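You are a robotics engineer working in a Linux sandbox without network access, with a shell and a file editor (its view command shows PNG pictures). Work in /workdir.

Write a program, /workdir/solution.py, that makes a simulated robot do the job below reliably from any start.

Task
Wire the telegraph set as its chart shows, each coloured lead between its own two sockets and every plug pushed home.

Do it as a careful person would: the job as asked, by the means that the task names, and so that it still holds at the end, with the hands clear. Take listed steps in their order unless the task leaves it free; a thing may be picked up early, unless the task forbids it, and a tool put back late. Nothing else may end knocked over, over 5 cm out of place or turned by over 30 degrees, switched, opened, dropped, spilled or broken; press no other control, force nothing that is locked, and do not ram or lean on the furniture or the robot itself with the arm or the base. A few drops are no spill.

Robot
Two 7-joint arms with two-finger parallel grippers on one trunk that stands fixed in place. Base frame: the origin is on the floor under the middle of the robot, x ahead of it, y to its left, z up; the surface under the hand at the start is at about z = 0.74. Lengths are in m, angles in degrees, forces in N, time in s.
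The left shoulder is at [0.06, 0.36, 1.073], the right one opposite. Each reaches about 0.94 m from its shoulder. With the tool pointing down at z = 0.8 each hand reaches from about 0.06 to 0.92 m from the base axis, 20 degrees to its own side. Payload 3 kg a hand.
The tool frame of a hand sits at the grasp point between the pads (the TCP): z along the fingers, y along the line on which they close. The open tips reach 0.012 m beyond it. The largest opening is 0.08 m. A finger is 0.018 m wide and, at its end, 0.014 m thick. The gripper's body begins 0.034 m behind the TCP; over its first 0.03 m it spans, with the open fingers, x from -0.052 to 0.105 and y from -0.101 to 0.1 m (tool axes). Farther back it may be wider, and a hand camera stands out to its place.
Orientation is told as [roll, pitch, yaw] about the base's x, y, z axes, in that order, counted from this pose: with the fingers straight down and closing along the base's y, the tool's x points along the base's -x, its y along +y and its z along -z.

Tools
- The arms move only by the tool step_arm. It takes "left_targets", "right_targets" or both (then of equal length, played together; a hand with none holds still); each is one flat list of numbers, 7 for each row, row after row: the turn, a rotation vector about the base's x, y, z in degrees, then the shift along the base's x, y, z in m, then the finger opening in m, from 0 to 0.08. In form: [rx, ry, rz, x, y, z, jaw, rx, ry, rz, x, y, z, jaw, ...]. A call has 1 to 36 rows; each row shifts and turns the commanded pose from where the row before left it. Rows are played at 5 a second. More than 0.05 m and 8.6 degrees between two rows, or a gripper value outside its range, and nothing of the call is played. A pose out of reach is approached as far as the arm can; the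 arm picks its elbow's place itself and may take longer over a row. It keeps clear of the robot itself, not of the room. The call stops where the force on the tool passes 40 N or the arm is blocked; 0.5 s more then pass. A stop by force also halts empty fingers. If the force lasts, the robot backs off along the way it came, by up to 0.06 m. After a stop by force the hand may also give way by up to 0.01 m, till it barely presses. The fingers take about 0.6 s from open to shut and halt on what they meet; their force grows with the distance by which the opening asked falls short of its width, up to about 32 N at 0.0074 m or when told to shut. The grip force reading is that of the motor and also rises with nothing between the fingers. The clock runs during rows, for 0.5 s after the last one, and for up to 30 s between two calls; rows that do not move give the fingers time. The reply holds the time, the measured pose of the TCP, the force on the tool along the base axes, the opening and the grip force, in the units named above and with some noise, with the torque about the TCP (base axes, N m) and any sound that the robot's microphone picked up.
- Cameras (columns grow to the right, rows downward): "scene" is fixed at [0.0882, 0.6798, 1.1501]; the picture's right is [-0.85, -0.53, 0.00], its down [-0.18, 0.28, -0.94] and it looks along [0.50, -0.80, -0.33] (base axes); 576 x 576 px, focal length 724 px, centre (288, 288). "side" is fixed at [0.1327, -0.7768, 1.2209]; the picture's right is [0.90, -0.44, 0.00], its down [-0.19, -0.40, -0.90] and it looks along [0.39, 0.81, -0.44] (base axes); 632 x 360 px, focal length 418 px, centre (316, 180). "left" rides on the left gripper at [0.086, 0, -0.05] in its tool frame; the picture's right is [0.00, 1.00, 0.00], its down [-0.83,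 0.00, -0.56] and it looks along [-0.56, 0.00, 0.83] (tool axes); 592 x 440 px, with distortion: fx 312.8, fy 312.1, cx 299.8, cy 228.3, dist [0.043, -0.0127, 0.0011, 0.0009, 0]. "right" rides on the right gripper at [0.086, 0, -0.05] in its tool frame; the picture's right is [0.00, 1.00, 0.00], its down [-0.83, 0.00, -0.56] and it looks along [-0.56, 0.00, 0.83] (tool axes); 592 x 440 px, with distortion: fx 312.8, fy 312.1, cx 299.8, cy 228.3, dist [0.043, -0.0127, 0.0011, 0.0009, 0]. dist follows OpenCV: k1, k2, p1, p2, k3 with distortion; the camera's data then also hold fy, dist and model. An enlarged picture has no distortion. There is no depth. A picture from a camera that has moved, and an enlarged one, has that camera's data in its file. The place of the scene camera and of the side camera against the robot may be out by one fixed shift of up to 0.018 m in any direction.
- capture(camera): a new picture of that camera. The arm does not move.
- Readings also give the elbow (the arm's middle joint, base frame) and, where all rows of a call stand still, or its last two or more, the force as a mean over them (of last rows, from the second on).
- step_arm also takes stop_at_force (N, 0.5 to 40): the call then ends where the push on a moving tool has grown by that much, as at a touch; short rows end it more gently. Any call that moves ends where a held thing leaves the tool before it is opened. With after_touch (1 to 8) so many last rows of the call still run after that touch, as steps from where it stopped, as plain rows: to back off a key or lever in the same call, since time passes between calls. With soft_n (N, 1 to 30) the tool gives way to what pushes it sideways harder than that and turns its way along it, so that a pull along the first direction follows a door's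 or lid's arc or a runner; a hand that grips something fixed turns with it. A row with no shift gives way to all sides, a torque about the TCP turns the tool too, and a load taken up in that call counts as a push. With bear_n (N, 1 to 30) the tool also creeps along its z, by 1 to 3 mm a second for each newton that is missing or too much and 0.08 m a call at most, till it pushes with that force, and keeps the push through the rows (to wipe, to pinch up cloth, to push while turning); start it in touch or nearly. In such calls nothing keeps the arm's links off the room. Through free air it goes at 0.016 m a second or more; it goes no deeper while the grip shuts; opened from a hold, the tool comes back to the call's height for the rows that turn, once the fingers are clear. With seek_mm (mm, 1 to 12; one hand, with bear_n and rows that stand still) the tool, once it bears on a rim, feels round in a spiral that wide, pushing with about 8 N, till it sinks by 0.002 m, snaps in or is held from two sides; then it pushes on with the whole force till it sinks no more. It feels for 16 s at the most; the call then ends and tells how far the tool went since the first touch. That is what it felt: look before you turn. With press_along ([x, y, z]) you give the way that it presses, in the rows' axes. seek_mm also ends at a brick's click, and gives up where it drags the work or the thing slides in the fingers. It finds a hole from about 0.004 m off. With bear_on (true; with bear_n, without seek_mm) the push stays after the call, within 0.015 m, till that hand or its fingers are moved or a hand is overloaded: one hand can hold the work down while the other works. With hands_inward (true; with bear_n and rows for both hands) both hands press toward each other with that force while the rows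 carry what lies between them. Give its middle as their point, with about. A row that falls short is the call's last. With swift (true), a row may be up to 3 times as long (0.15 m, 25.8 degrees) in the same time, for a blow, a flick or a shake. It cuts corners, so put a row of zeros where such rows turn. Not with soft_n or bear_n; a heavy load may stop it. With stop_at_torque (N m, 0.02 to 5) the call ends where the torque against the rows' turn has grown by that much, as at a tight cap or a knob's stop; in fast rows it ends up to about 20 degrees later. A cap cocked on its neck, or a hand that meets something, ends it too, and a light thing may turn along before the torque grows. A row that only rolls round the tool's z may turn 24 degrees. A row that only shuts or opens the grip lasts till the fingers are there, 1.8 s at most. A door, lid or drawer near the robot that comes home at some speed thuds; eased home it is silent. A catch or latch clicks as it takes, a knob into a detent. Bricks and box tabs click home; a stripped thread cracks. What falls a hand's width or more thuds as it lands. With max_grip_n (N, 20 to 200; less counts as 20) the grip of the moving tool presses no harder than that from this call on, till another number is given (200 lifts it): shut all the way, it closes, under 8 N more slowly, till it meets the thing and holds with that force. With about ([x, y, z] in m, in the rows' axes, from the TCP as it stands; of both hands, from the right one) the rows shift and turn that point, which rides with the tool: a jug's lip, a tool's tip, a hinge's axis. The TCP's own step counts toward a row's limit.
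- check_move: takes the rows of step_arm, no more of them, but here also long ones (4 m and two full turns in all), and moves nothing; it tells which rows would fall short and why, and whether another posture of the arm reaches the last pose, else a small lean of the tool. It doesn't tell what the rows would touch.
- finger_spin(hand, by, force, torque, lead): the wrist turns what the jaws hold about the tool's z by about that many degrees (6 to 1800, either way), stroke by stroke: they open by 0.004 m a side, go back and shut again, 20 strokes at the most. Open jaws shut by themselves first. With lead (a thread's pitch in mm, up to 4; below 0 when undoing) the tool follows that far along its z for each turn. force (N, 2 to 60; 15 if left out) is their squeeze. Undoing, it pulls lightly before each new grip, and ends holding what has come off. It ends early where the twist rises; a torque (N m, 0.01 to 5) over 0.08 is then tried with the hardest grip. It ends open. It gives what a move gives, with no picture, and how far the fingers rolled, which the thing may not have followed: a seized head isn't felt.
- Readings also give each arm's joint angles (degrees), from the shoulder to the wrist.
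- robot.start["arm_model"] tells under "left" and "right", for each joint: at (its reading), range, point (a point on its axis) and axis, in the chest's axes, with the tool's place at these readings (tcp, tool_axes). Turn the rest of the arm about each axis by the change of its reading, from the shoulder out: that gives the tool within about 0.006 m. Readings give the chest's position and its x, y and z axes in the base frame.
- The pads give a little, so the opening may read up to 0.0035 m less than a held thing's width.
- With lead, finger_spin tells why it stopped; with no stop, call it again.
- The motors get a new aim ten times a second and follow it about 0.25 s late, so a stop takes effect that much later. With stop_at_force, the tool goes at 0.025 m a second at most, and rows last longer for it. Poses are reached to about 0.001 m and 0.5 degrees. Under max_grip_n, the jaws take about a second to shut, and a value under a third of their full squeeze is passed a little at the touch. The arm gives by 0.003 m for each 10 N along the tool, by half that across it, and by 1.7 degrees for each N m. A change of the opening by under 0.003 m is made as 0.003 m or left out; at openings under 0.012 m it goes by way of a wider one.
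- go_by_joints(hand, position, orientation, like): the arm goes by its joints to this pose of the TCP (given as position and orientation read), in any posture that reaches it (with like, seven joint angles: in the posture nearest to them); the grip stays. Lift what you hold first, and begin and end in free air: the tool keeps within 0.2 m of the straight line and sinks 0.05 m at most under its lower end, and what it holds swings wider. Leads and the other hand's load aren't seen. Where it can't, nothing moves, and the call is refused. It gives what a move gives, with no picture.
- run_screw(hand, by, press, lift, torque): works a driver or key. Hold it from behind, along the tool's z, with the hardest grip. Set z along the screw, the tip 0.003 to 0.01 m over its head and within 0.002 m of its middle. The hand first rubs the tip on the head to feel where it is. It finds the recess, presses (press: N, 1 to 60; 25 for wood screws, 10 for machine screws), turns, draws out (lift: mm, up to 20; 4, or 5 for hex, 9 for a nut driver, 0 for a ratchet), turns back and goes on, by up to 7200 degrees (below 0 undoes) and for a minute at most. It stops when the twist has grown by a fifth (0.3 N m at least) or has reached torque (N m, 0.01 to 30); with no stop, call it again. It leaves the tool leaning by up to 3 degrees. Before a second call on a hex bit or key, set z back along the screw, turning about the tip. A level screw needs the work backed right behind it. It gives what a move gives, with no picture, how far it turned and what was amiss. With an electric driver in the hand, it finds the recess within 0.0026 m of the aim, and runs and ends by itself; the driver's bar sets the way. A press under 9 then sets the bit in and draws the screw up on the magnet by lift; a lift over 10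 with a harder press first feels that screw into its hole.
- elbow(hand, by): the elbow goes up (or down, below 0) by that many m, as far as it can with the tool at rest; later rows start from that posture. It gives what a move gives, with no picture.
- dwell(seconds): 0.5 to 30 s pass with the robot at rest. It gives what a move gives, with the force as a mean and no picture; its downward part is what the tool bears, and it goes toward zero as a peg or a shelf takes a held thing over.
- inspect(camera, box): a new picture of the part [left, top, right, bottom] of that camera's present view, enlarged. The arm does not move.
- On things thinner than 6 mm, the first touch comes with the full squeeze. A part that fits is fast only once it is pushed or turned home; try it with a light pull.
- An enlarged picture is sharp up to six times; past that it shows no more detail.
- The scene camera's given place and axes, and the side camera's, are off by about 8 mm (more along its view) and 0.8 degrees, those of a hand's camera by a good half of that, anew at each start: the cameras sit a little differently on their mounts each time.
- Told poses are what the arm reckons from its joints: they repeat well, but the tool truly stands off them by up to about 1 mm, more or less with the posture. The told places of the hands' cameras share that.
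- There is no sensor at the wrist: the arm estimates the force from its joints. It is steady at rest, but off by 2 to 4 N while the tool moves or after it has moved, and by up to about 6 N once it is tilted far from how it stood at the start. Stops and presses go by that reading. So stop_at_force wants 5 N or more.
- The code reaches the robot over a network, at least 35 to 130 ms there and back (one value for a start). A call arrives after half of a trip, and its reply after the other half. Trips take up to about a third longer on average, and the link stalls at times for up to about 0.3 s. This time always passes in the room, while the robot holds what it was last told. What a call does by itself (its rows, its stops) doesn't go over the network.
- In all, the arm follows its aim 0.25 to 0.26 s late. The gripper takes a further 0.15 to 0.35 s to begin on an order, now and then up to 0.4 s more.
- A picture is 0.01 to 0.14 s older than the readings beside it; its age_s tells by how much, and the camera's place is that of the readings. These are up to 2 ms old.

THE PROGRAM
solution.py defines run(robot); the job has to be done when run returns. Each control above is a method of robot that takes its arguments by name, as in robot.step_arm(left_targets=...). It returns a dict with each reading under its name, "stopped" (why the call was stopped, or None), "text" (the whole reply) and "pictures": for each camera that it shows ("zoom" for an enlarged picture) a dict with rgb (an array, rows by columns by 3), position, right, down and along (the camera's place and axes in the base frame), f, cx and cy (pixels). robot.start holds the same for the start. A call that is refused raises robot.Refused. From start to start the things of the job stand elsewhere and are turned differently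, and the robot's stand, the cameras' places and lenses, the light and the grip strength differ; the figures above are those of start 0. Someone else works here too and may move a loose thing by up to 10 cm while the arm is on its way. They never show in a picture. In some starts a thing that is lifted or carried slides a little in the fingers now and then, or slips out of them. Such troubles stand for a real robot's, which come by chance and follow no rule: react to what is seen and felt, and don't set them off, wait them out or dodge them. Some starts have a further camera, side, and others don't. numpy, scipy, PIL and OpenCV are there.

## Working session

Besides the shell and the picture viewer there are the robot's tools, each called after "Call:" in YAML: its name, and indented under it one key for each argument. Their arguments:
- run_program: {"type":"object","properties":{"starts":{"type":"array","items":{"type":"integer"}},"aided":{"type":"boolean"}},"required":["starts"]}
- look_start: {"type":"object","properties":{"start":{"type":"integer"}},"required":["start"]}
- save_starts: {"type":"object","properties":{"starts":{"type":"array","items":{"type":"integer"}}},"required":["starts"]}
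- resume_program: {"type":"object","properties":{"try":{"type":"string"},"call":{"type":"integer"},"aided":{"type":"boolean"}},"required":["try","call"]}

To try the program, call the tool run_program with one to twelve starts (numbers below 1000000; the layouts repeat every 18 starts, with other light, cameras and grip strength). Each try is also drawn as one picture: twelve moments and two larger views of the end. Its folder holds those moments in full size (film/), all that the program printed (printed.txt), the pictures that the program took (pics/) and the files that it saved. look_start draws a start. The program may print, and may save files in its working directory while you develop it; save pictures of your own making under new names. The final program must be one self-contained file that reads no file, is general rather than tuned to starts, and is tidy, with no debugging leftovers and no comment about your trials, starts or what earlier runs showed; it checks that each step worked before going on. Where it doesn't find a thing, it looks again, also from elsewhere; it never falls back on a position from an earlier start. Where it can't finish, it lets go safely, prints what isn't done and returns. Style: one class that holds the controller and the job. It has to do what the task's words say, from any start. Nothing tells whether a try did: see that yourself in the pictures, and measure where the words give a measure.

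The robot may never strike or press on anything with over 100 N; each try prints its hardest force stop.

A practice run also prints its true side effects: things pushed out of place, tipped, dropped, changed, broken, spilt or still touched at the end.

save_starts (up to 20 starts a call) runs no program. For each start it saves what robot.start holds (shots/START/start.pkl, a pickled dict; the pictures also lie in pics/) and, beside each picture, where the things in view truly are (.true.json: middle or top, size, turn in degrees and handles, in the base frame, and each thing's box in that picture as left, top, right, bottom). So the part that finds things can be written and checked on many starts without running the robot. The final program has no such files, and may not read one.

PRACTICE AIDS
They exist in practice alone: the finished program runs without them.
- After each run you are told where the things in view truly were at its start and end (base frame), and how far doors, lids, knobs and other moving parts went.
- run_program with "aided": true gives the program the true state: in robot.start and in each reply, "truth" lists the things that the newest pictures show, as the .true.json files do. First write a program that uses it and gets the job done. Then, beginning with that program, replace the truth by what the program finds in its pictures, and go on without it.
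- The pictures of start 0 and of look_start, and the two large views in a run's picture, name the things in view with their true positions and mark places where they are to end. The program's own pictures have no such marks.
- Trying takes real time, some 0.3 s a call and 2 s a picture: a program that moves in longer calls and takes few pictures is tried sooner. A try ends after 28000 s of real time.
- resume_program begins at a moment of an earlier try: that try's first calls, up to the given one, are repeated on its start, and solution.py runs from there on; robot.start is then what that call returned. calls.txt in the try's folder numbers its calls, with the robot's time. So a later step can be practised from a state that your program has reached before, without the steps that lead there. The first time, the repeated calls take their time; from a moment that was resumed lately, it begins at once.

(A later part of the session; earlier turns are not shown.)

```bash
cd /workdir && wc -l src/*.py && cat src/a_head.py
```

```text
  278 src/a_head.py
  151 src/b_table.py
  971 src/c_class.py
   94 src/z_dev.py
 1494 total
"""Wires the telegraph set as its chart shows.

The robot finds the set and calibrates both hand cameras on its sockets, reads the chart, and then
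works lead by lead: it maps the table, lays a lead out anew if it cannot be lifted as it lies, lifts
it by both plugs and pushes them home.  It looks again after every step and goes on from what it
sees.  Lengths are in m, angles in degrees, forces in N.
"""

from collections import Counter, namedtuple
from itertools import combinations, product
from types import SimpleNamespace

import cv2
import numpy as np
from scipy.ndimage import median_filter
from scipy.optimize import least_squares, minimize
from scipy.sparse import coo_matrix
from scipy.sparse.csgraph import dijkstra
from scipy.spatial.transform import Rotation
from scipy.stats import theilslopes

SIDE = {"left": 1, "right": -1}
OTHER = {"left": "right", "right": "left"}
UP = np.array([0.0, 0.0, 1.0])

# The leads' colours, and their log(R/G), log(B/G) less that of the wooden table.
COLOURS = ("red", "yellow", "green", "blue")
CHROMA = np.array([[1.15, 0.2], [0.1, -1.4], [-1.05, -0.28], [-0.75, 1.13]])
COLOUR_FLOOR = np.array([0.3, 0.25, 0.3, 0.48])
THIN_BOOST = np.array([0.2, 0.0, 0.3, 0.8])     # makes up for the colour that a thin cable loses in a soft picture

# The set.  Its frame lies in the middle of the row of sockets: x into the set, y to the left.
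SOCKET_NAMES = ("BATTERY -", "BATTERY +", "KEY 1", "KEY 2", "NEEDLE 1", "NEEDLE 2", "SOUNDER 1", "SOUNDER 2")
BOX_PITCH = 0.130
SOCKET_Y = np.array([(1.5 - k // 2) * BOX_PITCH + (0.5 - k % 2) * 0.058 for k in range(8)])
SOCKET_HEIGHT = 0.034
SET_DEPTH, BOARD_HALF_WIDTH, BOXES_HALF_WIDTH = 0.125, 0.265, 0.252
DIAL = np.array([0.047, -BOX_PITCH / 2, 0.09])      # a point high on the face of the needle's dial

# A lead.
PIN, BARREL, SLEEVE = 0.014, 0.026, 0.010
BARREL_RADIUS = 0.007
CABLE, LEAD = 0.43, 0.48
OVERHANG = 0.055       # of a hanging cable behind the hand that holds its plug
CABLE_TOP = 0.0045     # fingertips this high above the table do not catch a cable that lies on it

# Distance and height of the hand, in lead lengths, on its way to lay a hanging lead out straight.
LAYING_ARC = np.array([[0.0, 0.97], [0.25, 0.93], [0.46, 0.82], [0.71, 0.61], [0.9, 0.31], [0.98, 0.08]])

# The hand.
TILT = 12.0            # forward lean with a plug, which keeps the gripper's body off the set's top
OPENING = 0.026
GRIP_BEHIND = 0.006    # of the TCP behind the middle of the barrel
TIP_DROP = 0.0136      # of the fingertips below the TCP
SAFE_HEIGHT = 0.18     # of the TCP above the table, clear of everything that stands on it
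ARM_GIVE = 0.0003      # for each newton of push
REST_POSTURE = np.array([0.0, -28.0, 0.0, 158.0, 0.0, 50.0, 0.0])
PLUG_WIDTHS, CABLE_WIDTHS = (0.0112, 0.0145), (0.0008, 0.0075)

CELL = 0.001           # of the table maps
MOST_STEPS = 40

Pose = namedtuple("Pose", "place yaw tilt")
Plug = namedtuple("Plug", "place yaw match")
Grip = namedtuple("Grip", "cost hand pose")


# ---------------------------------------------------------------------------------- geometry

def heading(yaw):
    return np.array([np.cos(np.radians(yaw)), np.sin(np.radians(yaw)), 0.0])


def pitched(pitch):
    return np.array([np.cos(np.radians(pitch)), 0.0, np.sin(np.radians(pitch))])


def yaw_of(vector):
    return np.degrees(np.arctan2(vector[1], vector[0]))


def wrap(angle):
    return (angle + 180.0) % 360.0 - 180.0


def wrist_yaw(hand, yaw):
    """The yaw as this hand's wrist turns to it: farther inward than outward."""
    return wrap(yaw + 10 * SIDE[hand]) - 10 * SIDE[hand]


def turn_of(pose):
    """Turn of a hand, whose frame has x ahead, y to the left and z up while the fingers point down."""
    return Rotation.from_euler("yz", [-pose.tilt, pose.yaw], degrees=True)


def shifted(pose, by):
    return pose._replace(place=pose.place + by)


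def grid(*axes):
    return np.array(list(product(*axes)), float)


def spread(place, yaw, offsets):
    """Level offsets (ahead, to the left) from a place with a heading, as points."""
    return place + offsets[:, :1] * heading(yaw) + offsets[:, 1:] * heading(yaw + 90)


def set_points(set_pose, points):
    """Points of the set's frame in the base frame; set_pose is x, y, z, yaw and the slope of the row."""
    return set_pose[:3] + Rotation.from_euler("xz", set_pose[[4, 3]], degrees=True).apply(points)


def socket_places(set_pose):
    return set_points(set_pose, np.outer(SOCKET_Y, [0, 1, 0]))


# What the open fingers cover as seen from above, and the gripper's outline in the hand's frame.
FINGERS = grid(np.arange(-0.010, 0.0111, 0.003), np.arange(-0.028, 0.0281, 0.004))
CAMERA = grid(np.arange(-0.105, -0.02, 0.01), [-0.022, 0.0, 0.022], [0.1])
BODY = np.vstack([grid([-0.03, 0.0, 0.03], np.linspace(-0.101, 0.101, 15), [0.05]),
                  grid([0.052], [-0.017, 0.017], [0.034]), CAMERA])

# Outlines of the set, and of a plug in a socket at its middle.
SET_CORNERS = np.vstack([grid([-0.002, SET_DEPTH], [-0.268, 0.268], [-SOCKET_HEIGHT, 0.031]),
                         grid([0.03, 0.1], [-0.25, 0.25], [0.115])])
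PLUG_CORNERS = grid([0, -BARREL - SLEEVE], [-0.01, 0.01], [-0.01, 0.01])


# ---------------------------------------------------------------------------------- pictures

def camera_axes(picture):
    left, _, right = np.linalg.svd(np.array([picture["right"], picture["down"], picture["along"]], float))
    return left @ right


def remounted(view, mount):
    """The view with a correction of its camera's mount: a shift and a turn in the hand's frame."""
    centre = view.told_centre + view.hand_turn @ mount[:3]
    axes = Rotation.from_rotvec(view.hand_turn @ mount[3:]).apply(view.told_axes)
    return SimpleNamespace(**{**vars(view), "centre": centre, "axes": axes})


def project(view, points):
    pixels = (points - view.centre) @ (view.lens @ view.axes).T
    return pixels[..., :2] / pixels[..., 2:]


def rectify(view, image, corner, across, down, size):
    """The image of a view on a plane grid with the given corner and steps."""
    homography = view.lens @ view.axes @ np.column_stack([across, down, corner - view.centre])
    return cv2.warpPerspective(image, homography, size, flags=cv2.INTER_LINEAR | cv2.WARP_INVERSE_MAP)


def silhouette(view, points):
    """Mask of the convex body with these corners."""
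    mask = np.zeros(view.rgb.shape[:2], np.uint8)
    cv2.fillConvexPoly(mask, cv2.convexHull(project(view, points).round().astype(np.int32)), 1)
    return mask


def disc(diameter):
    return cv2.getStructuringElement(cv2.MORPH_ELLIPSE, (diameter, diameter))


def opened(mask, diameter):
    """The mask without the parts that are thinner than diameter."""
    return cv2.morphologyEx(mask.astype(np.uint8), cv2.MORPH_OPEN, disc(diameter)) > 0


def pieces_of(mask, gap):
    """Numbers the connected pieces of a mask, bridging small gaps."""
    return cv2.connectedComponents(cv2.dilate(mask.astype(np.uint8), disc(gap)))[1]


def chroma_of(rgb):
    smooth = cv2.GaussianBlur(rgb.astype(np.float32), (0, 0), 0.6) + 4
    return np.log(smooth[..., [0, 2]] / smooth[..., [1]])


def colour_scores(rgb, table_chroma):
    """For each lead colour, how far a pixel's chroma lies on the way from the table's (0) to it (1)."""
    chroma = chroma_of(rgb) - table_chroma
    scale = (CHROMA ** 2).sum(1)
    along, aside = chroma @ CHROMA.T / scale, chroma @ (CHROMA[:, ::-1] * [1, -1]).T / scale
    return (along - 0.7 * np.abs(aside)).astype(np.float32)


def colour_labels(scores):
    """Index of the lead colour that each pixel has, or -1."""
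    excess = scores - COLOUR_FLOOR
    return np.where(excess.max(-1) > 0, excess.argmax(-1), -1)


def peak(response):
    """Height and place (column, row) of the maximum; a maximum on the border has no height."""
    _, height, _, (col, row) = cv2.minMaxLoc(response)
    if not (0 < col < response.shape[1] - 1 and 0 < row < response.shape[0] - 1):
        return 0.0, np.array([col, row], float)
    lines = response[row, col - 1:col + 2], response[row - 1:row + 2, col]
    return height, np.array([col, row]) + [0.5 * (a - c) / (a - 2 * b + c - 1e-9) for a, b, c in lines]


# ---------------------------------------------------------------------------------- the set and its chart

def search_set(view, socket_z):
    """Best match of the four light panels in a view, and the set's pose for it."""
    step = 0.004
    y, z = np.meshgrid(np.arange(-0.272, 0.2721, step), np.arange(0.040, -0.0281, -step))
    across = np.clip((0.055 - np.abs(y % BOX_PITCH - BOX_PITCH / 2)) / step + 0.5, 0, 1) * (np.abs(y) < 2 * BOX_PITCH)
    panels = (across * np.clip((0.023 - np.abs(z - 0.0065)) / step + 0.5, 0, 1)).astype(np.float32)
    light = cv2.GaussianBlur(np.sqrt(view.rgb[..., 1].astype(np.float32)), (0, 0), 1.0)
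    best = 0.0, None
    for yaw, x in product(np.arange(-36, 36.1, 2), np.arange(0.42, 0.92, 0.005)):
        left = heading(yaw + 90)
        corner = np.array([x, 0, socket_z + 0.040]) - 0.6 * left
        strip = rectify(view, light, corner, step * left, -step * UP, (301, len(panels)))
        response = cv2.matchTemplate(strip, panels, cv2.TM_CCOEFF_NORMED)[0]
        if response.max() > best[0]:
            middle = corner + (response.argmax() * step + 0.272) * left
            best = response.max(), np.array([middle[0], middle[1], socket_z, yaw, 0.0])
    return best


def find_rings(view, set_pose, sockets, reach):
    """Pixels of the brass rings that show within reach of where these sockets are expected."""
    step, half = 0.00025, 36
    radius = np.hypot(*np.mgrid[-half:half + 1, -half:half + 1]) * step
    ring = np.where(radius < 0.002, -0.2, np.clip((radius - 0.007) / 0.0005 + 0.5, 0, 1)).astype(np.float32)
    light = view.rgb[..., 1:].astype(np.float32).sum(-1)
    margin = int(reach / step)
    size = 2 * (margin + half) + 1
    across, down = step * heading(set_pose[3] + 90), -step * UP
    found = {}
    for socket in sockets:
        place = socket_places(set_pose)[socket]
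        patch = rectify(view, light, place - (margin + half) * (across + down), across, down, (size, size))
        match, (col, row) = peak(cv2.matchTemplate(patch, ring, cv2.TM_CCOEFF_NORMED))
        pixel = project(view, place + (col - margin) * across + (row - margin) * down)
        if match > 0.8 and np.all((pixel > 14) & (pixel < np.array(light.shape[::-1]) - 14)):
            found[socket] = pixel
    return found


def chart_dots(view, table_chroma):
    """Round dots of the leads' colours on light paper, as rows of column, row, radius and colour."""
    labels = colour_labels(colour_scores(view.rgb, table_chroma) - [0.0, 0.08, 0.0, 0.1])
    light = view.rgb.min(-1)
    paper = (labels < 0) & (light > 0.55 * cv2.dilate(light, disc(25))) & (light > 45)
    around = np.array([heading(angle)[:2] for angle in range(0, 360, 10)])
    dots = []
    for colour in range(len(COLOURS)):
        depth = cv2.distanceTransform((labels == colour).astype(np.uint8), cv2.DIST_L2, cv2.DIST_MASK_PRECISE)
        tops = (depth >= cv2.dilate(depth, disc(15))) & (depth > 2.5)
        for centre in cv2.connectedComponentsWithStats(cv2.dilate(tops.astype(np.uint8), disc(5)))[3][1:]:
            radius = cv2.getRectSubPix(depth, (3, 3), tuple(centre)).max()
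            cols, rows = (centre + around * (1.4 * radius + 2)).round().astype(int).T
            inside = (cols >= 0) & (cols < light.shape[1]) & (rows >= 0) & (rows < light.shape[0])
            if inside.all() and paper[rows, cols].mean() > 0.68:
                dots.append([*centre, radius, colour])
    return np.array(dots).reshape(-1, 4)


def read_chart(view, table_chroma):
    """Colour of each socket, from the chart's row of eight dots, or None."""
    dots = chart_dots(view, table_chroma)
    for first, last in combinations(dots[np.argsort(-dots[:, 0])], 2):
        span = last[:2] - first[:2]
        offsets = dots[:, :2] - first[:2]
        along, aside = offsets @ span / (span @ span), offsets @ [span[1], -span[0]] / (span @ span)
        in_row = (np.abs(aside) < 0.015) & (np.abs(along - 0.5) < 0.51)
        if in_row.sum() != 8:
            continue
        colours = dots[in_row, 3][np.argsort(along[in_row])].astype(int)
        gaps = np.diff(np.sort(along[in_row]))
        if np.array_equal(np.bincount(colours), [2, 2, 2, 2]) and gaps.max() < 2.2 * gaps.min():
            return [int(colour) for colour in colours]
    return None
```

```bash
cd /workdir && cat src/b_table.py
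```

```text
# ---------------------------------------------------------------------------------- the leads

def cells_of(table, points):
    """Rows and columns of points in a map of the table."""
    index = ((np.atleast_2d(points) - table.corner)[:, :2] / CELL).round().astype(int)
    return tuple(np.clip(index, 0, np.array(table.labels.shape) - 1).T)


def place_of(table, cells):
    """Points for rows and columns of a map of the table."""
    return table.corner + CELL * np.asarray(cells, float) @ np.eye(3)[:2]


def distance_to(mask):
    return cv2.distanceTransform((~mask).astype(np.uint8), cv2.DIST_L2, 5) * CELL


def find_edge(view, corner):
    """How far ahead the wooden table begins beside the greyer floor, searched from corner on; or None."""
    strip = rectify(view, view.rgb, corner + [0, view.centre[1] - 0.25, 0], [0, CELL, 0], [CELL, 0, 0], (500, 260))
    first = np.argmax(np.mean(strip.max(-1) > 0, axis=1) > 0.9) + 3
    greyness = median_filter(np.median(chroma_of(strip[first:]) @ [-1, 1], axis=1), 31, mode="mirror")
    steps = np.flatnonzero(greyness[:-10] - greyness[10:] > 0.08)
    return corner[0] + CELL * (first + steps[-1]) if len(steps) else None


def fit_plug(table, colour, near):
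    """The plug of this colour that best matches the map within 0.01 of a point."""
    ahead, aside = np.meshgrid(np.arange(-28, 19) * CELL, np.arange(-12, 13) * CELL)
    radius = np.interp(ahead, [-0.0235, -0.0225, -0.0135, -0.0125], [0.002, 0.00275, 0.004, BARREL_RADIUS])
    inside = np.minimum(radius - np.abs(aside), BARREL / 2 - ahead)
    shape = np.clip(inside / 0.0015 + 0.5, 0, 1).astype(np.float32)
    score = np.clip(table.scores[..., colour], COLOUR_FLOOR[colour] - 0.2, 0.75).astype(np.float32)

    def matches(row, col, yaw, margin):
        cos, sin, _ = heading(yaw)
        turn = np.array([[sin, cos], [cos, -sin]])
        warp = np.column_stack([turn, [col, row] - turn @ [28 + margin, 12 + margin]])
        patch = cv2.warpAffine(score, warp, (47 + 2 * margin, 25 + 2 * margin),
                               flags=cv2.INTER_LINEAR | cv2.WARP_INVERSE_MAP, borderMode=cv2.BORDER_REPLICATE)
        return cv2.matchTemplate(patch, shape, cv2.TM_CCOEFF_NORMED)

    cell = (near - table.corner)[:2] / CELL
    yaw = max(range(0, 360, 12), key=lambda yaw: matches(*cell, yaw, 10).max())
    offset = np.array(cv2.minMaxLoc(matches(*cell, yaw, 10))[3]) - 10.0
    start = np.append(spread(np.append(cell, 0), yaw, offset[None])[0, :2], yaw)
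    best = minimize(lambda x: -matches(*x, 0).item(), start, method="Nelder-Mead",
                    options={"initial_simplex": start + np.vstack([np.zeros(3), np.diag([1, 1, 5])]), "xatol": 0.05})
    return Plug(place_of(table, best.x[:2]), wrap(best.x[2]), -best.fun)


def find_plugs(table, colour):
    """Loose plugs of a colour, the best matches first.  Each has a cable on it, or the set right behind it."""
    own = (table.labels == colour) & ~table.on_plugged
    filled = cv2.GaussianBlur(own.astype(np.float32), (0, 0), 5)
    tops = (filled > 0.5) & (filled >= cv2.dilate(filled, np.ones((21, 21), np.uint8)))
    pieces = pieces_of(table.labels >= 0, 5)
    thin = own & (filled < 0.45)
    barrel = grid(np.arange(-0.01, 0.011, 0.002), np.arange(-0.004, 0.005, 0.002))
    behind = grid(np.arange(-0.055, -0.02, 0.005), [-0.01, 0.0, 0.01])
    plugs = []
    for cell in cv2.connectedComponentsWithStats(tops.astype(np.uint8))[3][1:, ::-1]:
        plug = fit_plug(table, colour, place_of(table, cell))
        strength = np.median(table.scores[..., colour][cells_of(table, spread(plug.place, plug.yaw, barrel))])
        cable = place_of(table, np.argwhere(thin & (pieces == pieces[cells_of(table, plug.place)])))
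        has_cable = (np.linalg.norm(cable - plug.place, axis=1) > 0.05).sum() > 15
        at_set = plug.match > 0.8 and table.on_set[cells_of(table, spread(plug.place, plug.yaw, behind))].any()
        is_new = all(np.linalg.norm(plug.place - other.place) > 0.011 for other in plugs)
        if plug.match > 0.68 and strength > 0.52 and is_new and (has_cable or at_set):
            plugs.append(plug)
    return sorted(plugs, key=lambda plug: -plug.match)


def trace_cable(table, colour, start, end=None):
    """Points every 0.005 along a cable from start to end, or else to the farthest place where it shows."""
    labels = table.labels[::2, ::2]
    own = np.clip(table.scores[::2, ::2, colour], 0, 1)
    cost = np.select([labels == colour, labels >= 0, ~table.open[::2, ::2]], [2.0 - own, 4.0, 6.0], 25.0)
    nodes = np.arange(cost.size).reshape(cost.shape)
    pairs = ((nodes[:, :-1], nodes[:, 1:], 1.0), (nodes[:-1], nodes[1:], 1.0),
             (nodes[:-1, :-1], nodes[1:, 1:], 1.414), (nodes[:-1, 1:], nodes[1:, :-1], 1.414))
    first, second = (np.concatenate([pair[k].ravel() for pair in pairs]) for k in (0, 1))
    weights = np.concatenate([(cost.flat[a] + cost.flat[b]).ravel() * length / 2 for a, b, length in pairs])

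    def node(point):
        return nodes[tuple(index[0] // 2 for index in cells_of(table, point))]

    graph = coo_matrix((weights, (first, second)), shape=(cost.size, cost.size))
    effort, before = dijkstra(graph, directed=False, indices=node(start), return_predecessors=True)
    if end is None:
        pieces = pieces_of(labels >= 0, 5).ravel()
        path = [np.argmax(effort * (labels.ravel() == colour) * (pieces == pieces[node(start)]))]
    else:
        path = [node(end)]
    while before[path[-1]] >= 0:
        path.append(before[path[-1]])
    points = place_of(table, 2 * np.column_stack(np.unravel_index(path[::-1], cost.shape)))
    points[2:-2] = (points[:-4] + points[1:-3] + points[2:-2] + points[3:-1] + points[4:])[:len(points[2:-2])] / 5
    length = np.append(0, np.cumsum(np.linalg.norm(np.diff(points, axis=0), axis=1)))
    stations = np.arange(0, (min(length[-1], LEAD) if end is None else length[-1]) + 0.002, 0.005)
    return np.column_stack([np.interp(stations, length, axis) for axis in points.T])


def fit_held_plug(view, table_chroma, colour):
    """Front of the barrel and upward pitch of a plug between the fingers, from a view in the hand's frame."""
    image = cv2.GaussianBlur(np.sqrt(view.rgb.astype(np.float32)), (0, 0), 1.5)
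    slopes = np.stack([cv2.Sobel(image, cv2.CV_32F, *order, ksize=3) / 8 for order in ((1, 0), (0, 1))], -1)
    own = cv2.blur((colour_labels(colour_scores(view.rgb, table_chroma)) == colour).astype(np.float32), (5, 5))

    def rim(centres, pitch, radius, angles):
        """Pixels on circles round the plug's axis, and the outward directions there."""
        angles = np.radians(angles)
        outward = np.outer(np.cos(angles), pitched(pitch + 90)) + np.outer(np.sin(angles), [0, 1, 0])
        pixels = project(view, centres[..., None, :] + radius * outward)
        normals = pixels - project(view, centres)[..., None, :]
        cols, rows = np.moveaxis(np.clip(pixels.round(), 0, np.array(own.shape[::-1]) - 1).astype(int), -1, 0)
        return (rows, cols), normals / np.linalg.norm(normals, axis=-1, keepdims=True)

    def edge(*circle):
        cells, normals = rim(*circle)
        contrast = np.linalg.norm(np.einsum("...cd,...d->...c", slopes[cells], normals), axis=-1)
        return (contrast / (contrast + 0.15)).mean(-1)

    def rear_match(rear, pitch):
        angles = np.linspace(-150, 150, 61)
        return edge(rear, pitch, 0.0069, angles) + 0.3 * own[rim(rear, pitch, 0.0056, angles)[0]].mean(-1)

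    def pitch_match(rear, pitch):
        """How well the sleeve's end matches, and the barrel's front as far as it shows past its rear."""
        front, angles = rear + BARREL * pitched(pitch), np.linspace(-50, 50, 31)
        front_row, rear_row = (project(view, end + 0.0069 * pitched(pitch + 90))[1] for end in (front, rear))
        shown = np.clip((front_row - rear_row - 5) / 5, 0, 1)
        sleeve = edge(rear - SLEEVE * pitched(pitch), pitch, 0.0026, angles)
        return 0.6 * sleeve + 0.5 * shown * (edge(front, pitch, 0.0069, angles) - 0.5)

    def misfit(x):
        return -rear_match(x[:3] / 1000, x[3]) - pitch_match(x[:3] / 1000, x[3])

    rears = grid(np.arange(-20, 4.1, 0.8), np.arange(-2.8, 3, 0.4), np.arange(-16, 4.1, 0.4)) / 1000
    rear = rears[np.argmax(np.concatenate([rear_match(part, -TILT) for part in np.array_split(rears, 12)]))]
    fits = []
    for pitch in range(-36, 8, 4):
        start = np.append(rear * 1000, pitch)
        simplex = start + np.vstack([np.zeros(4), np.diag([0.6, 0.2, 0.3, 1.5])])
        fits.append(minimize(misfit, start, method="Nelder-Mead",
                             options={"initial_simplex": simplex, "xatol": 0.02, "fatol": 0.002}).x)
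    best = min(fits, key=misfit)
    rear, pitch = best[:3] / 1000, best[3]
    return rear + BARREL * pitched(pitch), pitch, rear_match(rear, pitch)
```

```bash
cd /workdir && sed -n 1,480p src/c_class.py
```

```text
class Wiring:
    """The controller and the job.  A step that does not work out raises RuntimeError."""

    def __init__(self, robot):
        self.robot = robot
        self.readings = robot.start
        self.opening = dict.fromkeys(SIDE, OPENING)
        self.pictures = robot.start["pictures"]
        self.shoulder, self.camera, self.mount, self.table_chroma = {}, {}, {}, {}
        for hand in SIDE:
            picture, turn = self.pictures[hand], self.turn(hand).as_matrix()
            self.camera[hand] = (picture["position"] - self.pose(hand).place) @ turn, camera_axes(picture) @ turn
            self.shoulder[hand] = np.add(robot.start["chest position"], robot.start["arm_model"][hand]["point"][0])
            self.mount[hand] = np.zeros(6)
        self.table_z = 0.74
        self.edge = None                # how far ahead the table begins
        self.table = None               # the latest map of the table
        self.set_pose = None
        self.wanted = None              # the colour that each socket is to get
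        self.plugged = set()            # sockets that have their plug
        self.holding = {}               # hand: colour of the lead in it
        self.picked_at = {}             # hand: where it took that lead, or can safely put it back
        self.uppermost = None           # colour of a lead that has just been laid on top of all others
        self.failed_grips = []
        self.catches = Counter()        # colour: how often the lead has caught on something
        self.rearranged = Counter()     # colour: how often the lead has been moved about
        self.pushed_again = Counter()   # socket: how often its plug has been pushed once more

    # ------------------------------------------------------------------------------ moving

    def turn(self, hand):
        return Rotation.from_euler("xyz", self.readings[hand + "_orientation"], degrees=True)

    def pose(self, hand):
        _, pitch, yaw = self.readings[hand + "_orientation"]
        return Pose(np.array(self.readings[hand + "_position"]), wrist_yaw(hand, yaw), -pitch)

    def height(self, hand):
        return self.pose(hand).place[2] - self.table_z

    def rest(self, hand):
        return Pose(np.array([0.42, 0.40 * SIDE[hand], self.table_z + 0.26]), 0.0, 0.0)

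    def out_of_the_way(self, hand):
        return shifted(self.rest(hand), [-0.06, 0.2 * SIDE[hand], 0.02])

    def at_height(self, pose, height):
        return shifted(pose, UP * (self.table_z + height - pose.place[2]))

    def at_set(self, ahead, left, up):
        return set_points(self.set_pose, [ahead, left, up])

    @property
    def set_yaw(self):
        return self.set_pose[3]

    @property
    def inward(self):
        """The way in which a plug goes into the set."""
        return heading(self.set_yaw)

    def rows(self, paths, step, angle):
        """Rows that take the hands through their poses together."""
        rows = {hand: [] for hand in paths}
        poses = {hand: self.pose(hand) for hand in paths}
        turns = {hand: self.turn(hand) for hand in paths}
        for goals in zip(*paths.values()):
            changes = {hand: [b - a for a, b in zip(poses[hand], goal)] for hand, goal in zip(paths, goals)}
            count = int(max(max(np.linalg.norm(way) / step, np.hypot(yaw, tilt) / angle)
                            for way, yaw, tilt in changes.values())) + 1
            for hand, _ in product(paths, range(count)):
                poses[hand] = Pose(*(now + change / count for now, change in zip(poses[hand], changes[hand])))
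                twist = (turn_of(poses[hand]) * turns[hand].inv()).as_rotvec(degrees=True)
                turns[hand] = turn_of(poses[hand])
                rows[hand].append([*twist, *(changes[hand][0] / count), self.opening[hand]])
        return rows

    @staticmethod
    def targets(rows, first=0):
        return {hand + "_targets": np.ravel(part[first:first + 36]).tolist() for hand, part in rows.items()}

    def move(self, paths, step=0.04, guard=None):
        """Takes the hands through their poses.  With guard, a push of that size ends the move: then False."""
        rows = self.rows(paths, step, 7.5)
        options = {"stop_at_force": guard} if guard else {}
        for first in range(0, len(next(iter(rows.values()))), 36):
            self.readings = self.robot.step_arm(**self.targets(rows, first), **options)
            stopped = self.readings["stopped"]
            if stopped and "left the tool" in stopped:
                raise RuntimeError("the lead has slipped out of the fingers")
            if stopped and guard:
                return False
            if stopped:
                raise RuntimeError("the arm was stopped on its way")
        for hand, path in paths.items():
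            pose = self.pose(hand)
            if np.linalg.norm(pose.place - path[-1].place) > 0.012 or abs(pose.yaw - path[-1].yaw) > 5:
                raise RuntimeError(f"the {hand} arm fell short")
        return True

    def nudge(self, hand, shift=(0.0, 0.0, 0.0), **options):
        """Shifts the commanded pose, so that a hand that bears on something pushes harder."""
        rows = [[0.0, 0.0, 0.0, *part, self.opening[hand]] for part in (shift, np.zeros(3))]
        self.readings = self.robot.step_arm(**self.targets({hand: rows}), **options)

    def set_fingers(self, hand, opening):
        self.opening[hand] = opening
        self.nudge(hand)

    def grips_within(self, hand, widths):
        return widths[0] < self.readings[hand + "_opening"] < widths[1]

    def can_move(self, paths):
        return "fall short" not in self.robot.check_move(**self.targets(self.rows(paths, 1.0, 45.0)))["text"]

    def within_reach(self, hand, pose):
        """A quick and rough test of the arm's length and its wrist's range."""
        arm = (pose.place - 0.04 * heading(pose.yaw) - self.shoulder[hand])[:2]
        return 0.3 < np.linalg.norm(arm) < 0.785 and -200 < SIDE[hand] * (pose.yaw - yaw_of(arm)) < 150

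    def rise(self, hands):
        """Draws the hands up along their fingers, out of whatever they are next to."""
        paths = {}
        for hand in hands:
            pose, missing = self.pose(hand), max(0.0, SAFE_HEIGHT - self.height(hand))
            first = shifted(pose, turn_of(pose).apply(UP) * min(missing, 0.05))
            paths[hand] = [first, shifted(first, UP * max(0.0, missing - 0.05))]
        self.move(paths)

    def touch_down(self, hand, pose, lift=0.001, least=0.0):
        """Lowers the hand at pose till it touches, and eases off by lift, with the tips at least so high.

        Tells whether the touch came at the table or on a cable that lies flat.
        """
        self.move({hand: [self.at_height(pose, 0.06)]})
        if self.move({hand: [self.at_height(pose, TIP_DROP + 0.007)]}, step=0.004, guard=8):
            self.move({hand: [self.at_height(pose, TIP_DROP - 0.007)]}, step=0.001, guard=6)
        touch = self.height(hand) - TIP_DROP
        self.move({hand: [self.at_height(pose, TIP_DROP + max(touch + lift, least))]})
        return touch < 0.0065

    def park(self):
        """Brings the arms to rest, and back into the posture from which they reach best."""
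        self.move({hand: [self.rest(hand)] for hand in SIDE})
        for hand in SIDE:
            if np.abs(self.readings[hand + "_joint angles"] - REST_POSTURE).max() > 35:
                self.readings = self.robot.go_by_joints(hand=hand, position=self.rest(hand).place.tolist(),
                                                        orientation=[0.0, 0.0, 0.0], like=REST_POSTURE.tolist())

    # ------------------------------------------------------------------------------ looking

    def aimed(self, hand, target, distance, yaw, elevation):
        """The pose in which the hand's camera looks at target, so steeply and from so far."""
        centre, axes = self.camera[hand]
        pose = Pose(target, yaw, np.degrees(np.arcsin(-axes[2, 2])) - elevation)
        return shifted(pose, -turn_of(pose).apply(centre + distance * axes[2]))

    def look(self, hand, box=None):
        """A view from the hand's camera, or an enlarged one of a box in its picture."""
        if box is None:
            picture = self.robot.capture(camera=hand)["pictures"][hand]
        else:
            picture = self.robot.inspect(camera=hand, box=box)["pictures"]["zoom"]
        lens = np.array([[picture["f"], 0, picture["cx"] - 0.5],
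                         [0, picture.get("fy", picture["f"]), picture["cy"] - 0.5], [0, 0, 1]])
        rgb = np.ascontiguousarray(picture["rgb"], np.uint8)
        if "dist" in picture:
            maps = cv2.initUndistortRectifyMap(lens, np.array(picture["dist"]), None, lens, rgb.shape[1::-1], cv2.CV_32F)
            rgb = cv2.remap(rgb, *maps, cv2.INTER_LINEAR, borderMode=cv2.BORDER_REPLICATE)
        axes = camera_axes(picture)
        view = SimpleNamespace(hand=hand, rgb=rgb, lens=lens, told_centre=np.array(picture["position"]),
                               told_axes=axes, hand_turn=axes.T @ self.camera[hand][1])
        return remounted(view, self.mount[hand])

    def look_closely(self, hand, target, half_width):
        """An enlarged view that reaches half_width to either side of target."""
        picture = self.pictures[hand]
        centre, axes = self.camera[hand]
        seen = axes @ (self.turn(hand).inv().apply(target - self.pose(hand).place) - centre - self.mount[hand][:3])
        size = np.array(picture["rgb"].shape[1::-1])
        half = np.minimum(picture["f"] * half_width / seen[2] * np.array([1.0, 0.75]), size / 2)
        middle = np.clip(picture["f"] * seen[:2] / seen[2] + [picture["cx"], picture["cy"]], half, size - half)
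        return self.look(hand, [int(edge) for edge in (*(middle - half), *(middle + half))])

    # ------------------------------------------------------------------------------ the set and its chart

    def free_sockets(self):
        return [socket for socket in range(8) if socket not in self.plugged]

    def sockets_for(self, colour):
        """The sockets that still wait for a plug of this colour."""
        return [socket for socket in self.free_sockets() if self.wanted[socket] == colour]

    def sockets_with(self, colour):
        return [socket for socket in self.plugged if self.wanted[socket] == colour]

    def fit_set(self, views, reach, leeway, calibrate=False):
        """Fits the set's pose to the rings in the views, and with calibrate the cameras' mounts too.

        Gives the pose and, for each view, the sockets whose rings agree with it.
        """
        views = [remounted(view, self.mount[view.hand]) for view in views]
        rings = [find_rings(view, self.set_pose, self.free_sockets(), reach) for view in views]
        start = np.concatenate([self.set_pose, *self.mount.values(), np.zeros(3 * len(views))])
        mount_leeway = np.repeat([0.02, 0.03], 3) * (1.0 if calibrate else 1e-4)
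        scale = np.concatenate([leeway, mount_leeway, mount_leeway, np.full(3 * len(views), 0.0004)])

        def misses(x):
            values = start + x * scale
            mounts, places = dict(zip(SIDE, values[5:17].reshape(2, 6))), socket_places(values[:5])
            return [project(remounted(view, mounts[view.hand]), places[list(seen)] + jitter)
                    - np.reshape(list(seen.values()), (-1, 2))
                    for view, seen, jitter in zip(views, rings, values[17:].reshape(-1, 3))]

        def residuals(x):
            errors = np.concatenate(misses(x)).ravel() / 0.25
            return np.append(errors / (1 + errors ** 2 / 9) ** 0.25, x)

        x = least_squares(residuals, np.zeros(len(start))).x
        if calibrate:
            self.mount = dict(zip(SIDE, (start + x * scale)[5:17].reshape(2, 6)))
        agreeing = [[socket for socket, miss in zip(seen, errors) if np.linalg.norm(miss) < 1.5]
                    for seen, errors in zip(rings, misses(x))]
        return (start + x * scale)[:5], agreeing

    def search_for_set(self):
        """The set's rough pose, wherever it stands."""
        socket_z = self.table_z + SOCKET_HEIGHT
        for hand, y, distance in (("left", 0, 0.48), ("right", -0.15, 0.48), ("left", 0.2, 0.48), ("right", 0, 0.55)):
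            pose = self.aimed(hand, np.array([0.67, y, socket_z]), distance, 0.0, 42.0)
            self.move({hand: [pose], OTHER[hand]: [self.rest(OTHER[hand])]})
            match, set_pose = search_set(self.look(hand), socket_z)
            if match > 0.55:
                return set_pose
        raise RuntimeError("the telegraph set is not to be seen")

    def view_set(self, distance=0.32, yaw=0.0, elevation=45.0):
        """Both hands look at their half of the set's front."""
        self.move({hand: [self.aimed(hand, self.at_set(0, 0.16 * side, 0), distance, self.set_yaw + yaw, elevation)]
                   for hand, side in SIDE.items()})
        return [self.look(hand) for hand in SIDE]

    def calibrate(self):
        """Finds the cameras' mounts, the set's pose and the table's height, colour and edge from views all round."""
        self.mount = {hand: np.zeros(6) for hand in SIDE}
        self.set_pose = self.search_for_set()
        views = self.view_set()
        for view in views:
            patch = rectify(view, view.rgb, self.at_set(-0.14, 0.16 * SIDE[view.hand] - 0.12, -SOCKET_HEIGHT),
                            0.002 * heading(self.set_yaw + 90), 0.002 * self.inward, (120, 60))
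            self.table_chroma[view.hand] = np.median(chroma_of(patch).reshape(-1, 2), axis=0)
        for stance in ((0.25, 35.0, 42.0), (0.24, 0.0, 65.0), (0.25, -35.0, 42.0), (0.23, 0.0, 32.0)):
            views += self.view_set(*stance)
        for reach in (0.024, 0.024, 0.006):
            self.set_pose, rings = self.fit_set(views, reach, [0.03, 0.03, 0.01, 3.0, 0.5], calibrate=True)
        if min(sum(map(len, rings[0::2])), sum(map(len, rings[1::2]))) < 12:
            raise RuntimeError("too few sockets show to calibrate the cameras")
        self.table_z = socket_places(self.set_pose)[:, 2].min() - SOCKET_HEIGHT
        self.edge = self.measure_edge()

    def measure_edge(self):
        """Looks down at the table's front edge; if it does not show, only a strip before the set is trusted."""
        x = self.set_pose[0]
        self.move({hand: [self.aimed(hand, np.array([x - 0.14, 0.2 * side, self.table_z]), 0.4, 0.0, 82.0)]
                   for hand, side in SIDE.items()})
        found = [find_edge(self.look(hand), np.array([x - 0.42, 0.0, self.table_z])) for hand in SIDE]
        return min((edge for edge in found if edge), default=x - 0.25)

    def check_set(self):
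        """Measures the set's pose anew, searching for the set first if it is no longer where it was."""
        for reach, leeway in ((0.008, [0.005, 0.005, 0.002, 1.0, 0.3]), (0.022, [0.015, 0.015, 0.001, 1.5, 0.1])):
            set_pose, rings = self.fit_set(self.view_set(), reach, leeway)
            if len(set().union(*rings)) > 0.6 * len(self.free_sockets()):
                self.set_pose = set_pose
                return
            found = self.search_for_set()
            if np.linalg.norm(found[:3] - self.set_pose[:3]) > 0.012 or abs(found[3] - self.set_yaw) > 2.5:
                self.set_pose = found

    def find_chart(self):
        """Reads the chart behind the set, from other places too if the first view does not do."""
        near = "left" if self.set_pose[1] > 0 else "right"
        far = OTHER[near]
        stances = ((near, 0.0, 0.5, 0.27), (far, 0.1, 0.45, 0.25), (near, 0.15, 0.45, 0.27),
                   (far, 0.3, 0.5, 0.3), (near, 0.35, 0.5, 0.3), (near, 0.0, 0.4, 0.4))
        for hand, aside, distance, half_width in stances:
            target = self.at_set(0.26, aside * SIDE[hand], 0.15)
            pose = self.aimed(hand, target, distance, -8.0 * SIDE[hand], 24.0)
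            paths = {hand: [pose], OTHER[hand]: [self.rest(OTHER[hand])]}
            if self.can_move(paths):
                self.move(paths)
                self.wanted = read_chart(self.look_closely(hand, target, half_width), self.table_chroma[hand])
                if self.wanted:
                    return
        raise RuntimeError("the chart cannot be read")

    # ------------------------------------------------------------------------------ the table

    def masks(self, view, whole):
        """Where a view shows the set and the plugs in it, if it holds the whole set, and where no finger hides it."""
        tool = view.told_centre - view.hand_turn @ self.camera[view.hand][0]
        tips, roots = self.opening[view.hand] / 2 + np.array([0.016, 0.034])
        fingers = np.vstack([grid([-0.011, 0.011], [-tips, tips], [-0.014]),
                             grid([-0.014, 0.014], [-roots, roots], [0.03])])
        hidden = silhouette(view, tool + fingers @ view.hand_turn.T)
        on_set, on_plugged = np.zeros_like(hidden), np.zeros_like(hidden)
        if whole:
            on_set = silhouette(view, set_points(self.set_pose, SET_CORNERS))
            for socket in self.plugged:
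                on_plugged |= silhouette(view, set_points(self.set_pose, PLUG_CORNERS + [0, SOCKET_Y[socket], 0]))
        return on_set, on_plugged, 1 - hidden

    def map_table(self, views, corner, size, whole=False):
        """A map of the level plane through corner, each cell taken from the nearest camera that sees it."""
        shape = tuple(int(length / CELL) for length in size)
        layers, nearest = np.zeros(shape + (8,), np.float32), np.full(shape, np.inf)
        for view in views:
            images = (*np.moveaxis(colour_scores(view.rgb, self.table_chroma[view.hand]), -1, 0),
                      view.rgb.max(-1) / np.median(view.rgb.max(-1)), *self.masks(view, whole))
            seen = np.dstack([rectify(view, image.astype(np.float32), corner, [0, CELL, 0], [CELL, 0, 0], shape[::-1])
                              for image in images])
            aside = np.abs(corner[1] + CELL * np.arange(shape[1]) - view.centre[1])
            distance = np.where(seen[..., 7] > 0.99, aside, np.inf)
            layers[distance < nearest] = seen[distance < nearest]
            nearest = np.minimum(distance, nearest)
        is_open = np.isfinite(nearest) & (layers[..., 5] < 0.5)
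        scores = layers[..., :4] * is_open[..., None]
        padded = np.where(np.isfinite(nearest)[..., None], np.maximum(layers[..., :4], 0), np.float32(1))
        ridges = cv2.morphologyEx(padded, cv2.MORPH_TOPHAT, disc(11)) * is_open[..., None]
        labels = colour_labels(scores + THIN_BOOST * ridges)
        bulky = np.any([opened(colour_labels(scores) == colour, 9) for colour in range(len(COLOURS))], axis=0)
        return SimpleNamespace(corner=corner, open=is_open, scores=scores, labels=labels, bulky=bulky,
                               light=layers[..., 4], on_set=layers[..., 5] > 0.5, on_plugged=layers[..., 6] > 0.5)

    def survey(self, shift=(0.0, 0.0, 0.0)):
        """Maps the table from above and gives the unfinished leads that show."""
        middle = np.array([self.set_pose[0] - 0.09, self.set_pose[1] / 2, self.table_z]) + shift
        self.opening = dict.fromkeys(SIDE, 0.002)
        self.move({hand: [self.aimed(hand, middle + [0, 0.21 * side, 0], 0.39, 0.0, 74.0)]
                   for hand, side in SIDE.items()})
        corner = np.array([self.set_pose[0] - 0.38, -0.62, self.table_z + BARREL_RADIUS])
        self.table = self.map_table([self.look(hand) for hand in SIDE], corner, (0.56, 1.24), whole=True)
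        self.opening = dict.fromkeys(SIDE, OPENING)
        self.park()
        plugs = [find_plugs(self.table, colour)[:len(self.sockets_for(colour))] for colour in range(len(COLOURS))]
        self.map_obstacles(sum(plugs, []))
        return [self.describe_lead(colour, found) for colour, found in enumerate(plugs)
                if found or len(self.sockets_for(colour)) == 1]

    def map_obstacles(self, plugs):
        """Adds to the map the room that is left by the set, by its wired loops and by other things."""
        table = self.table
        pieces = pieces_of(table.labels >= 0, 7)
        on_leads = np.isin(pieces, [*(pieces[cells_of(table, plug.place)][0] for plug in plugs),
                                    *np.unique(pieces[table.on_plugged])]) & (pieces > 0)
        odd = ((table.scores.max(-1) > 0.32) | (table.light < 0.25)) & table.open & ~on_leads
        odd[:max(0, int((self.edge + 0.008 - table.corner[0]) / CELL))] = False

        places = place_of(table, np.moveaxis(np.indices(odd.shape), 0, -1)) - self.set_pose[:3]
        ahead, left = places @ self.inward, places @ heading(self.set_yaw + 90)
        table.set_room = distance_to((ahead > 0) & (np.abs(left) < BOARD_HALF_WIDTH))
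        boxes = (ahead > 0) & (np.abs(left) < BOXES_HALF_WIDTH)
        table.room = distance_to(boxes | opened(odd, 9) & (table.set_room > 0.02))
        in_line = [np.abs(left - SOCKET_Y[socket]) < BARREL_RADIUS for socket in self.plugged]
        table.plug_room = distance_to((ahead > -BARREL - SLEEVE) & np.any([*in_line, ahead > 0.1], axis=0))

        loops = np.zeros(odd.shape, np.uint8)
        for colour in range(len(COLOURS)):
            if not self.sockets_for(colour):
                near = np.hypot(ahead, left - SOCKET_Y[self.sockets_with(colour)].mean()) < LEAD / 2 + 0.03
                cells = np.argwhere(opened(table.labels == colour, 3) & on_leads & near)
                ends = np.column_stack(cells_of(table, socket_places(self.set_pose)[self.sockets_with(colour)]))
                cv2.fillConvexPoly(loops, cv2.convexHull(np.vstack([cells, ends])[:, ::-1].astype(np.int32)), 1)
        table.loop_room = distance_to(loops > 0)

    def describe_lead(self, colour, plugs):
        """A lead's course and its loose ends: each with its plug, if that shows, and the best grip on that."""
        table = self.table
        sockets = self.sockets_for(colour)
        plugs = sorted(plugs, key=lambda plug: -plug.place[1])
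        anchors = [self.at_set(-BARREL - SLEEVE, SOCKET_Y[socket], 0) for socket in self.sockets_with(colour)]
        path = trace_cable(table, colour, *anchors, *(plug.place for plug in plugs))
        plugs += [None] * (len(sockets) - len(plugs))
        ends = [SimpleNamespace(plug=plug, path=course) for plug, course in zip(plugs[::-1], (path[::-1], path))]
        ends.sort(key=lambda end: -end.path[0, 1])
        margin = 0.012 if self.catches[colour] else 0.002
        for end, hand in zip(ends, SIDE):
            hands = self.hands_for(sockets[0]) if anchors else [hand]
            end.grip = end.plug and self.best_grip(self.plug_grips(colour, end.plug, hands))
            end.in_loop = table.loop_room[cells_of(table, end.path[0])][0] < 0.012
            end.cramped = not end.grip and table.set_room[cells_of(table, end.path[0])][0] < 0.112
            end.under_set = np.flatnonzero(table.set_room[cells_of(table, end.path)] < margin)
        crossing = set(table.labels[cells_of(table, np.vstack([path, (path[1:] + path[:-1]) / 2]))]) - {-1, colour}
        return SimpleNamespace(colour=colour, ends=ends, half_wired=bool(anchors),
                               covered=[other for other in crossing if len(self.sockets_for(other)) == 2],
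                               trapped=not anchors and len(ends[0].under_set) > 1)

    # ------------------------------------------------------------------------------ planning grips

    def hands_for(self, socket):
        """The hands that reach a socket, the nearer one first."""
        pose = Pose(self.at_set(-0.018, SOCKET_Y[socket], 0), self.set_yaw, TILT)
        hands = sorted(SIDE, key=lambda hand: -SIDE[hand] * pose.place[1])
        return [hand for hand in hands if self.within_reach(hand, pose)] or hands[:1]

    def room_at(self, pose):
        """The room to spare round a hand that comes down on the table at pose."""
        table, turn = self.table, turn_of(pose)
        body, camera = (cells_of(table, pose.place + turn.apply(part)) for part in (BODY, CAMERA))
        fingers = cells_of(table, spread(pose.place, pose.yaw, FINGERS))
        rooms = table.room[body], table.plug_room[camera], table.plug_room[fingers], table.set_room[fingers]
        return min(*map(np.min, rooms), pose.place[0] - self.edge) - 0.005

    def clutter(self, table, colour, pose):
        """0 where the fingers come down on bare table, over 1 beside a loose cable, infinite where they cannot."""
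        cells = cells_of(table, spread(pose.place, pose.yaw, FINGERS))
        labels = table.labels[cells]
        foreign = (labels >= 0) & (labels != colour)
        wired = any(self.sockets_with(other) for other in set(labels[foreign]))
        if wired or table.bulky[cells][foreign].any() or (foreign & (np.abs(FINGERS[:, 1]) < 0.005)).sum() > 3:
            return np.inf
        return foreign.any() + foreign.mean()

    def grips(self, colour, place, yaws, hands, tilts):
        """Possible grips at a place; yaws gives each yaw its cost."""
        failures = sum(np.linalg.norm((place - failed)[:2]) < 0.012 for failed in self.failed_grips)
        for hand, (yaw, cost), tilt in product(hands, yaws, tilts):
            pose = Pose(place, wrist_yaw(hand, yaw), tilt)
            if failures < 2 and self.within_reach(hand, pose) and self.room_at(pose) > 0:
                cost += self.clutter(self.table, colour, pose) + failures
                if np.isfinite(cost):
                    yield Grip(cost + (TILT - tilt) / 100 - 0.2 * SIDE[hand] * place[1], hand, pose)

    def plug_grips(self, colour, plug, hands, tilts=(TILT,), cost=0.0):
        """Grips along a plug or a little aslant, which the closing fingers set right."""
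        yaws = [(plug.yaw + slant, cost + abs(slant) / 60) for slant in (0, -9, 9, -18, 18)]
        return self.grips(colour, plug.place - GRIP_BEHIND * heading(plug.yaw), yaws, hands, tilts)

    def cable_grips(self, colour, path, hands):
        """Grips on bare stretches of a cable that face the start of its path, the cheaper the nearer to that."""
        for index in range(8, len(path) // 2, 2):
            along = yaw_of(path[index - 2] - path[index + 2])
            yaws = [(along + slant, index / 20 + abs(slant) / 100) for slant in (0, -20, 20, -40, 40)]
            if self.table.labels[cells_of(self.table, path[index])][0] == colour:
                yield from (grip for grip in self.grips(colour, path[index], yaws, hands, (TILT, 0.0))
                            if self.clutter(self.table, colour, grip.pose) == 0)

    def best_grip(self, grips):
        """The cheapest of these grips that the arm really gets to."""
        for grip in sorted(grips, key=lambda grip: grip.cost)[:12]:
            if self.can_move({grip.hand: [self.at_height(grip.pose, height) for height in (SAFE_HEIGHT, TIP_DROP)]}):
                return grip
        return None

    def clearance(self, colour):
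        """Map of the distance to the leads of the other colours."""
        return distance_to((self.table.labels >= 0) & (self.table.labels != colour))

    def spot_cost(self, hand, place, yaw, clearance):
        """How likely it is that this hand cannot grip a plug that is laid down at about this place."""
        pose = Pose(place, wrist_yaw(hand, yaw), TILT)
        room = self.room_at(pose)
        if room < 0 or not self.within_reach(hand, pose):
            return np.inf
        gaps = clearance[cells_of(self.table, spread(place, yaw, FINGERS))]
        margins = np.array([room, place[0] - self.edge - 0.03, gaps.min()])
        return np.exp(-margins / 0.012).sum() + 5 * np.mean(gaps == 0)

    def best_course(self, hand, options):
        """Of (cost, poses) pairs, the cheapest poses that the hand can follow."""
        for cost, poses in sorted(options, key=lambda option: option[0])[:25]:
            if np.isfinite(cost) and self.can_move({hand: poses}):
                return poses
        raise RuntimeError("there is no place to lay the lead down")

    # ------------------------------------------------------------------------------ handling leads

    def close_on(self, hand, colour, pose, widths, least=0.0):
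```

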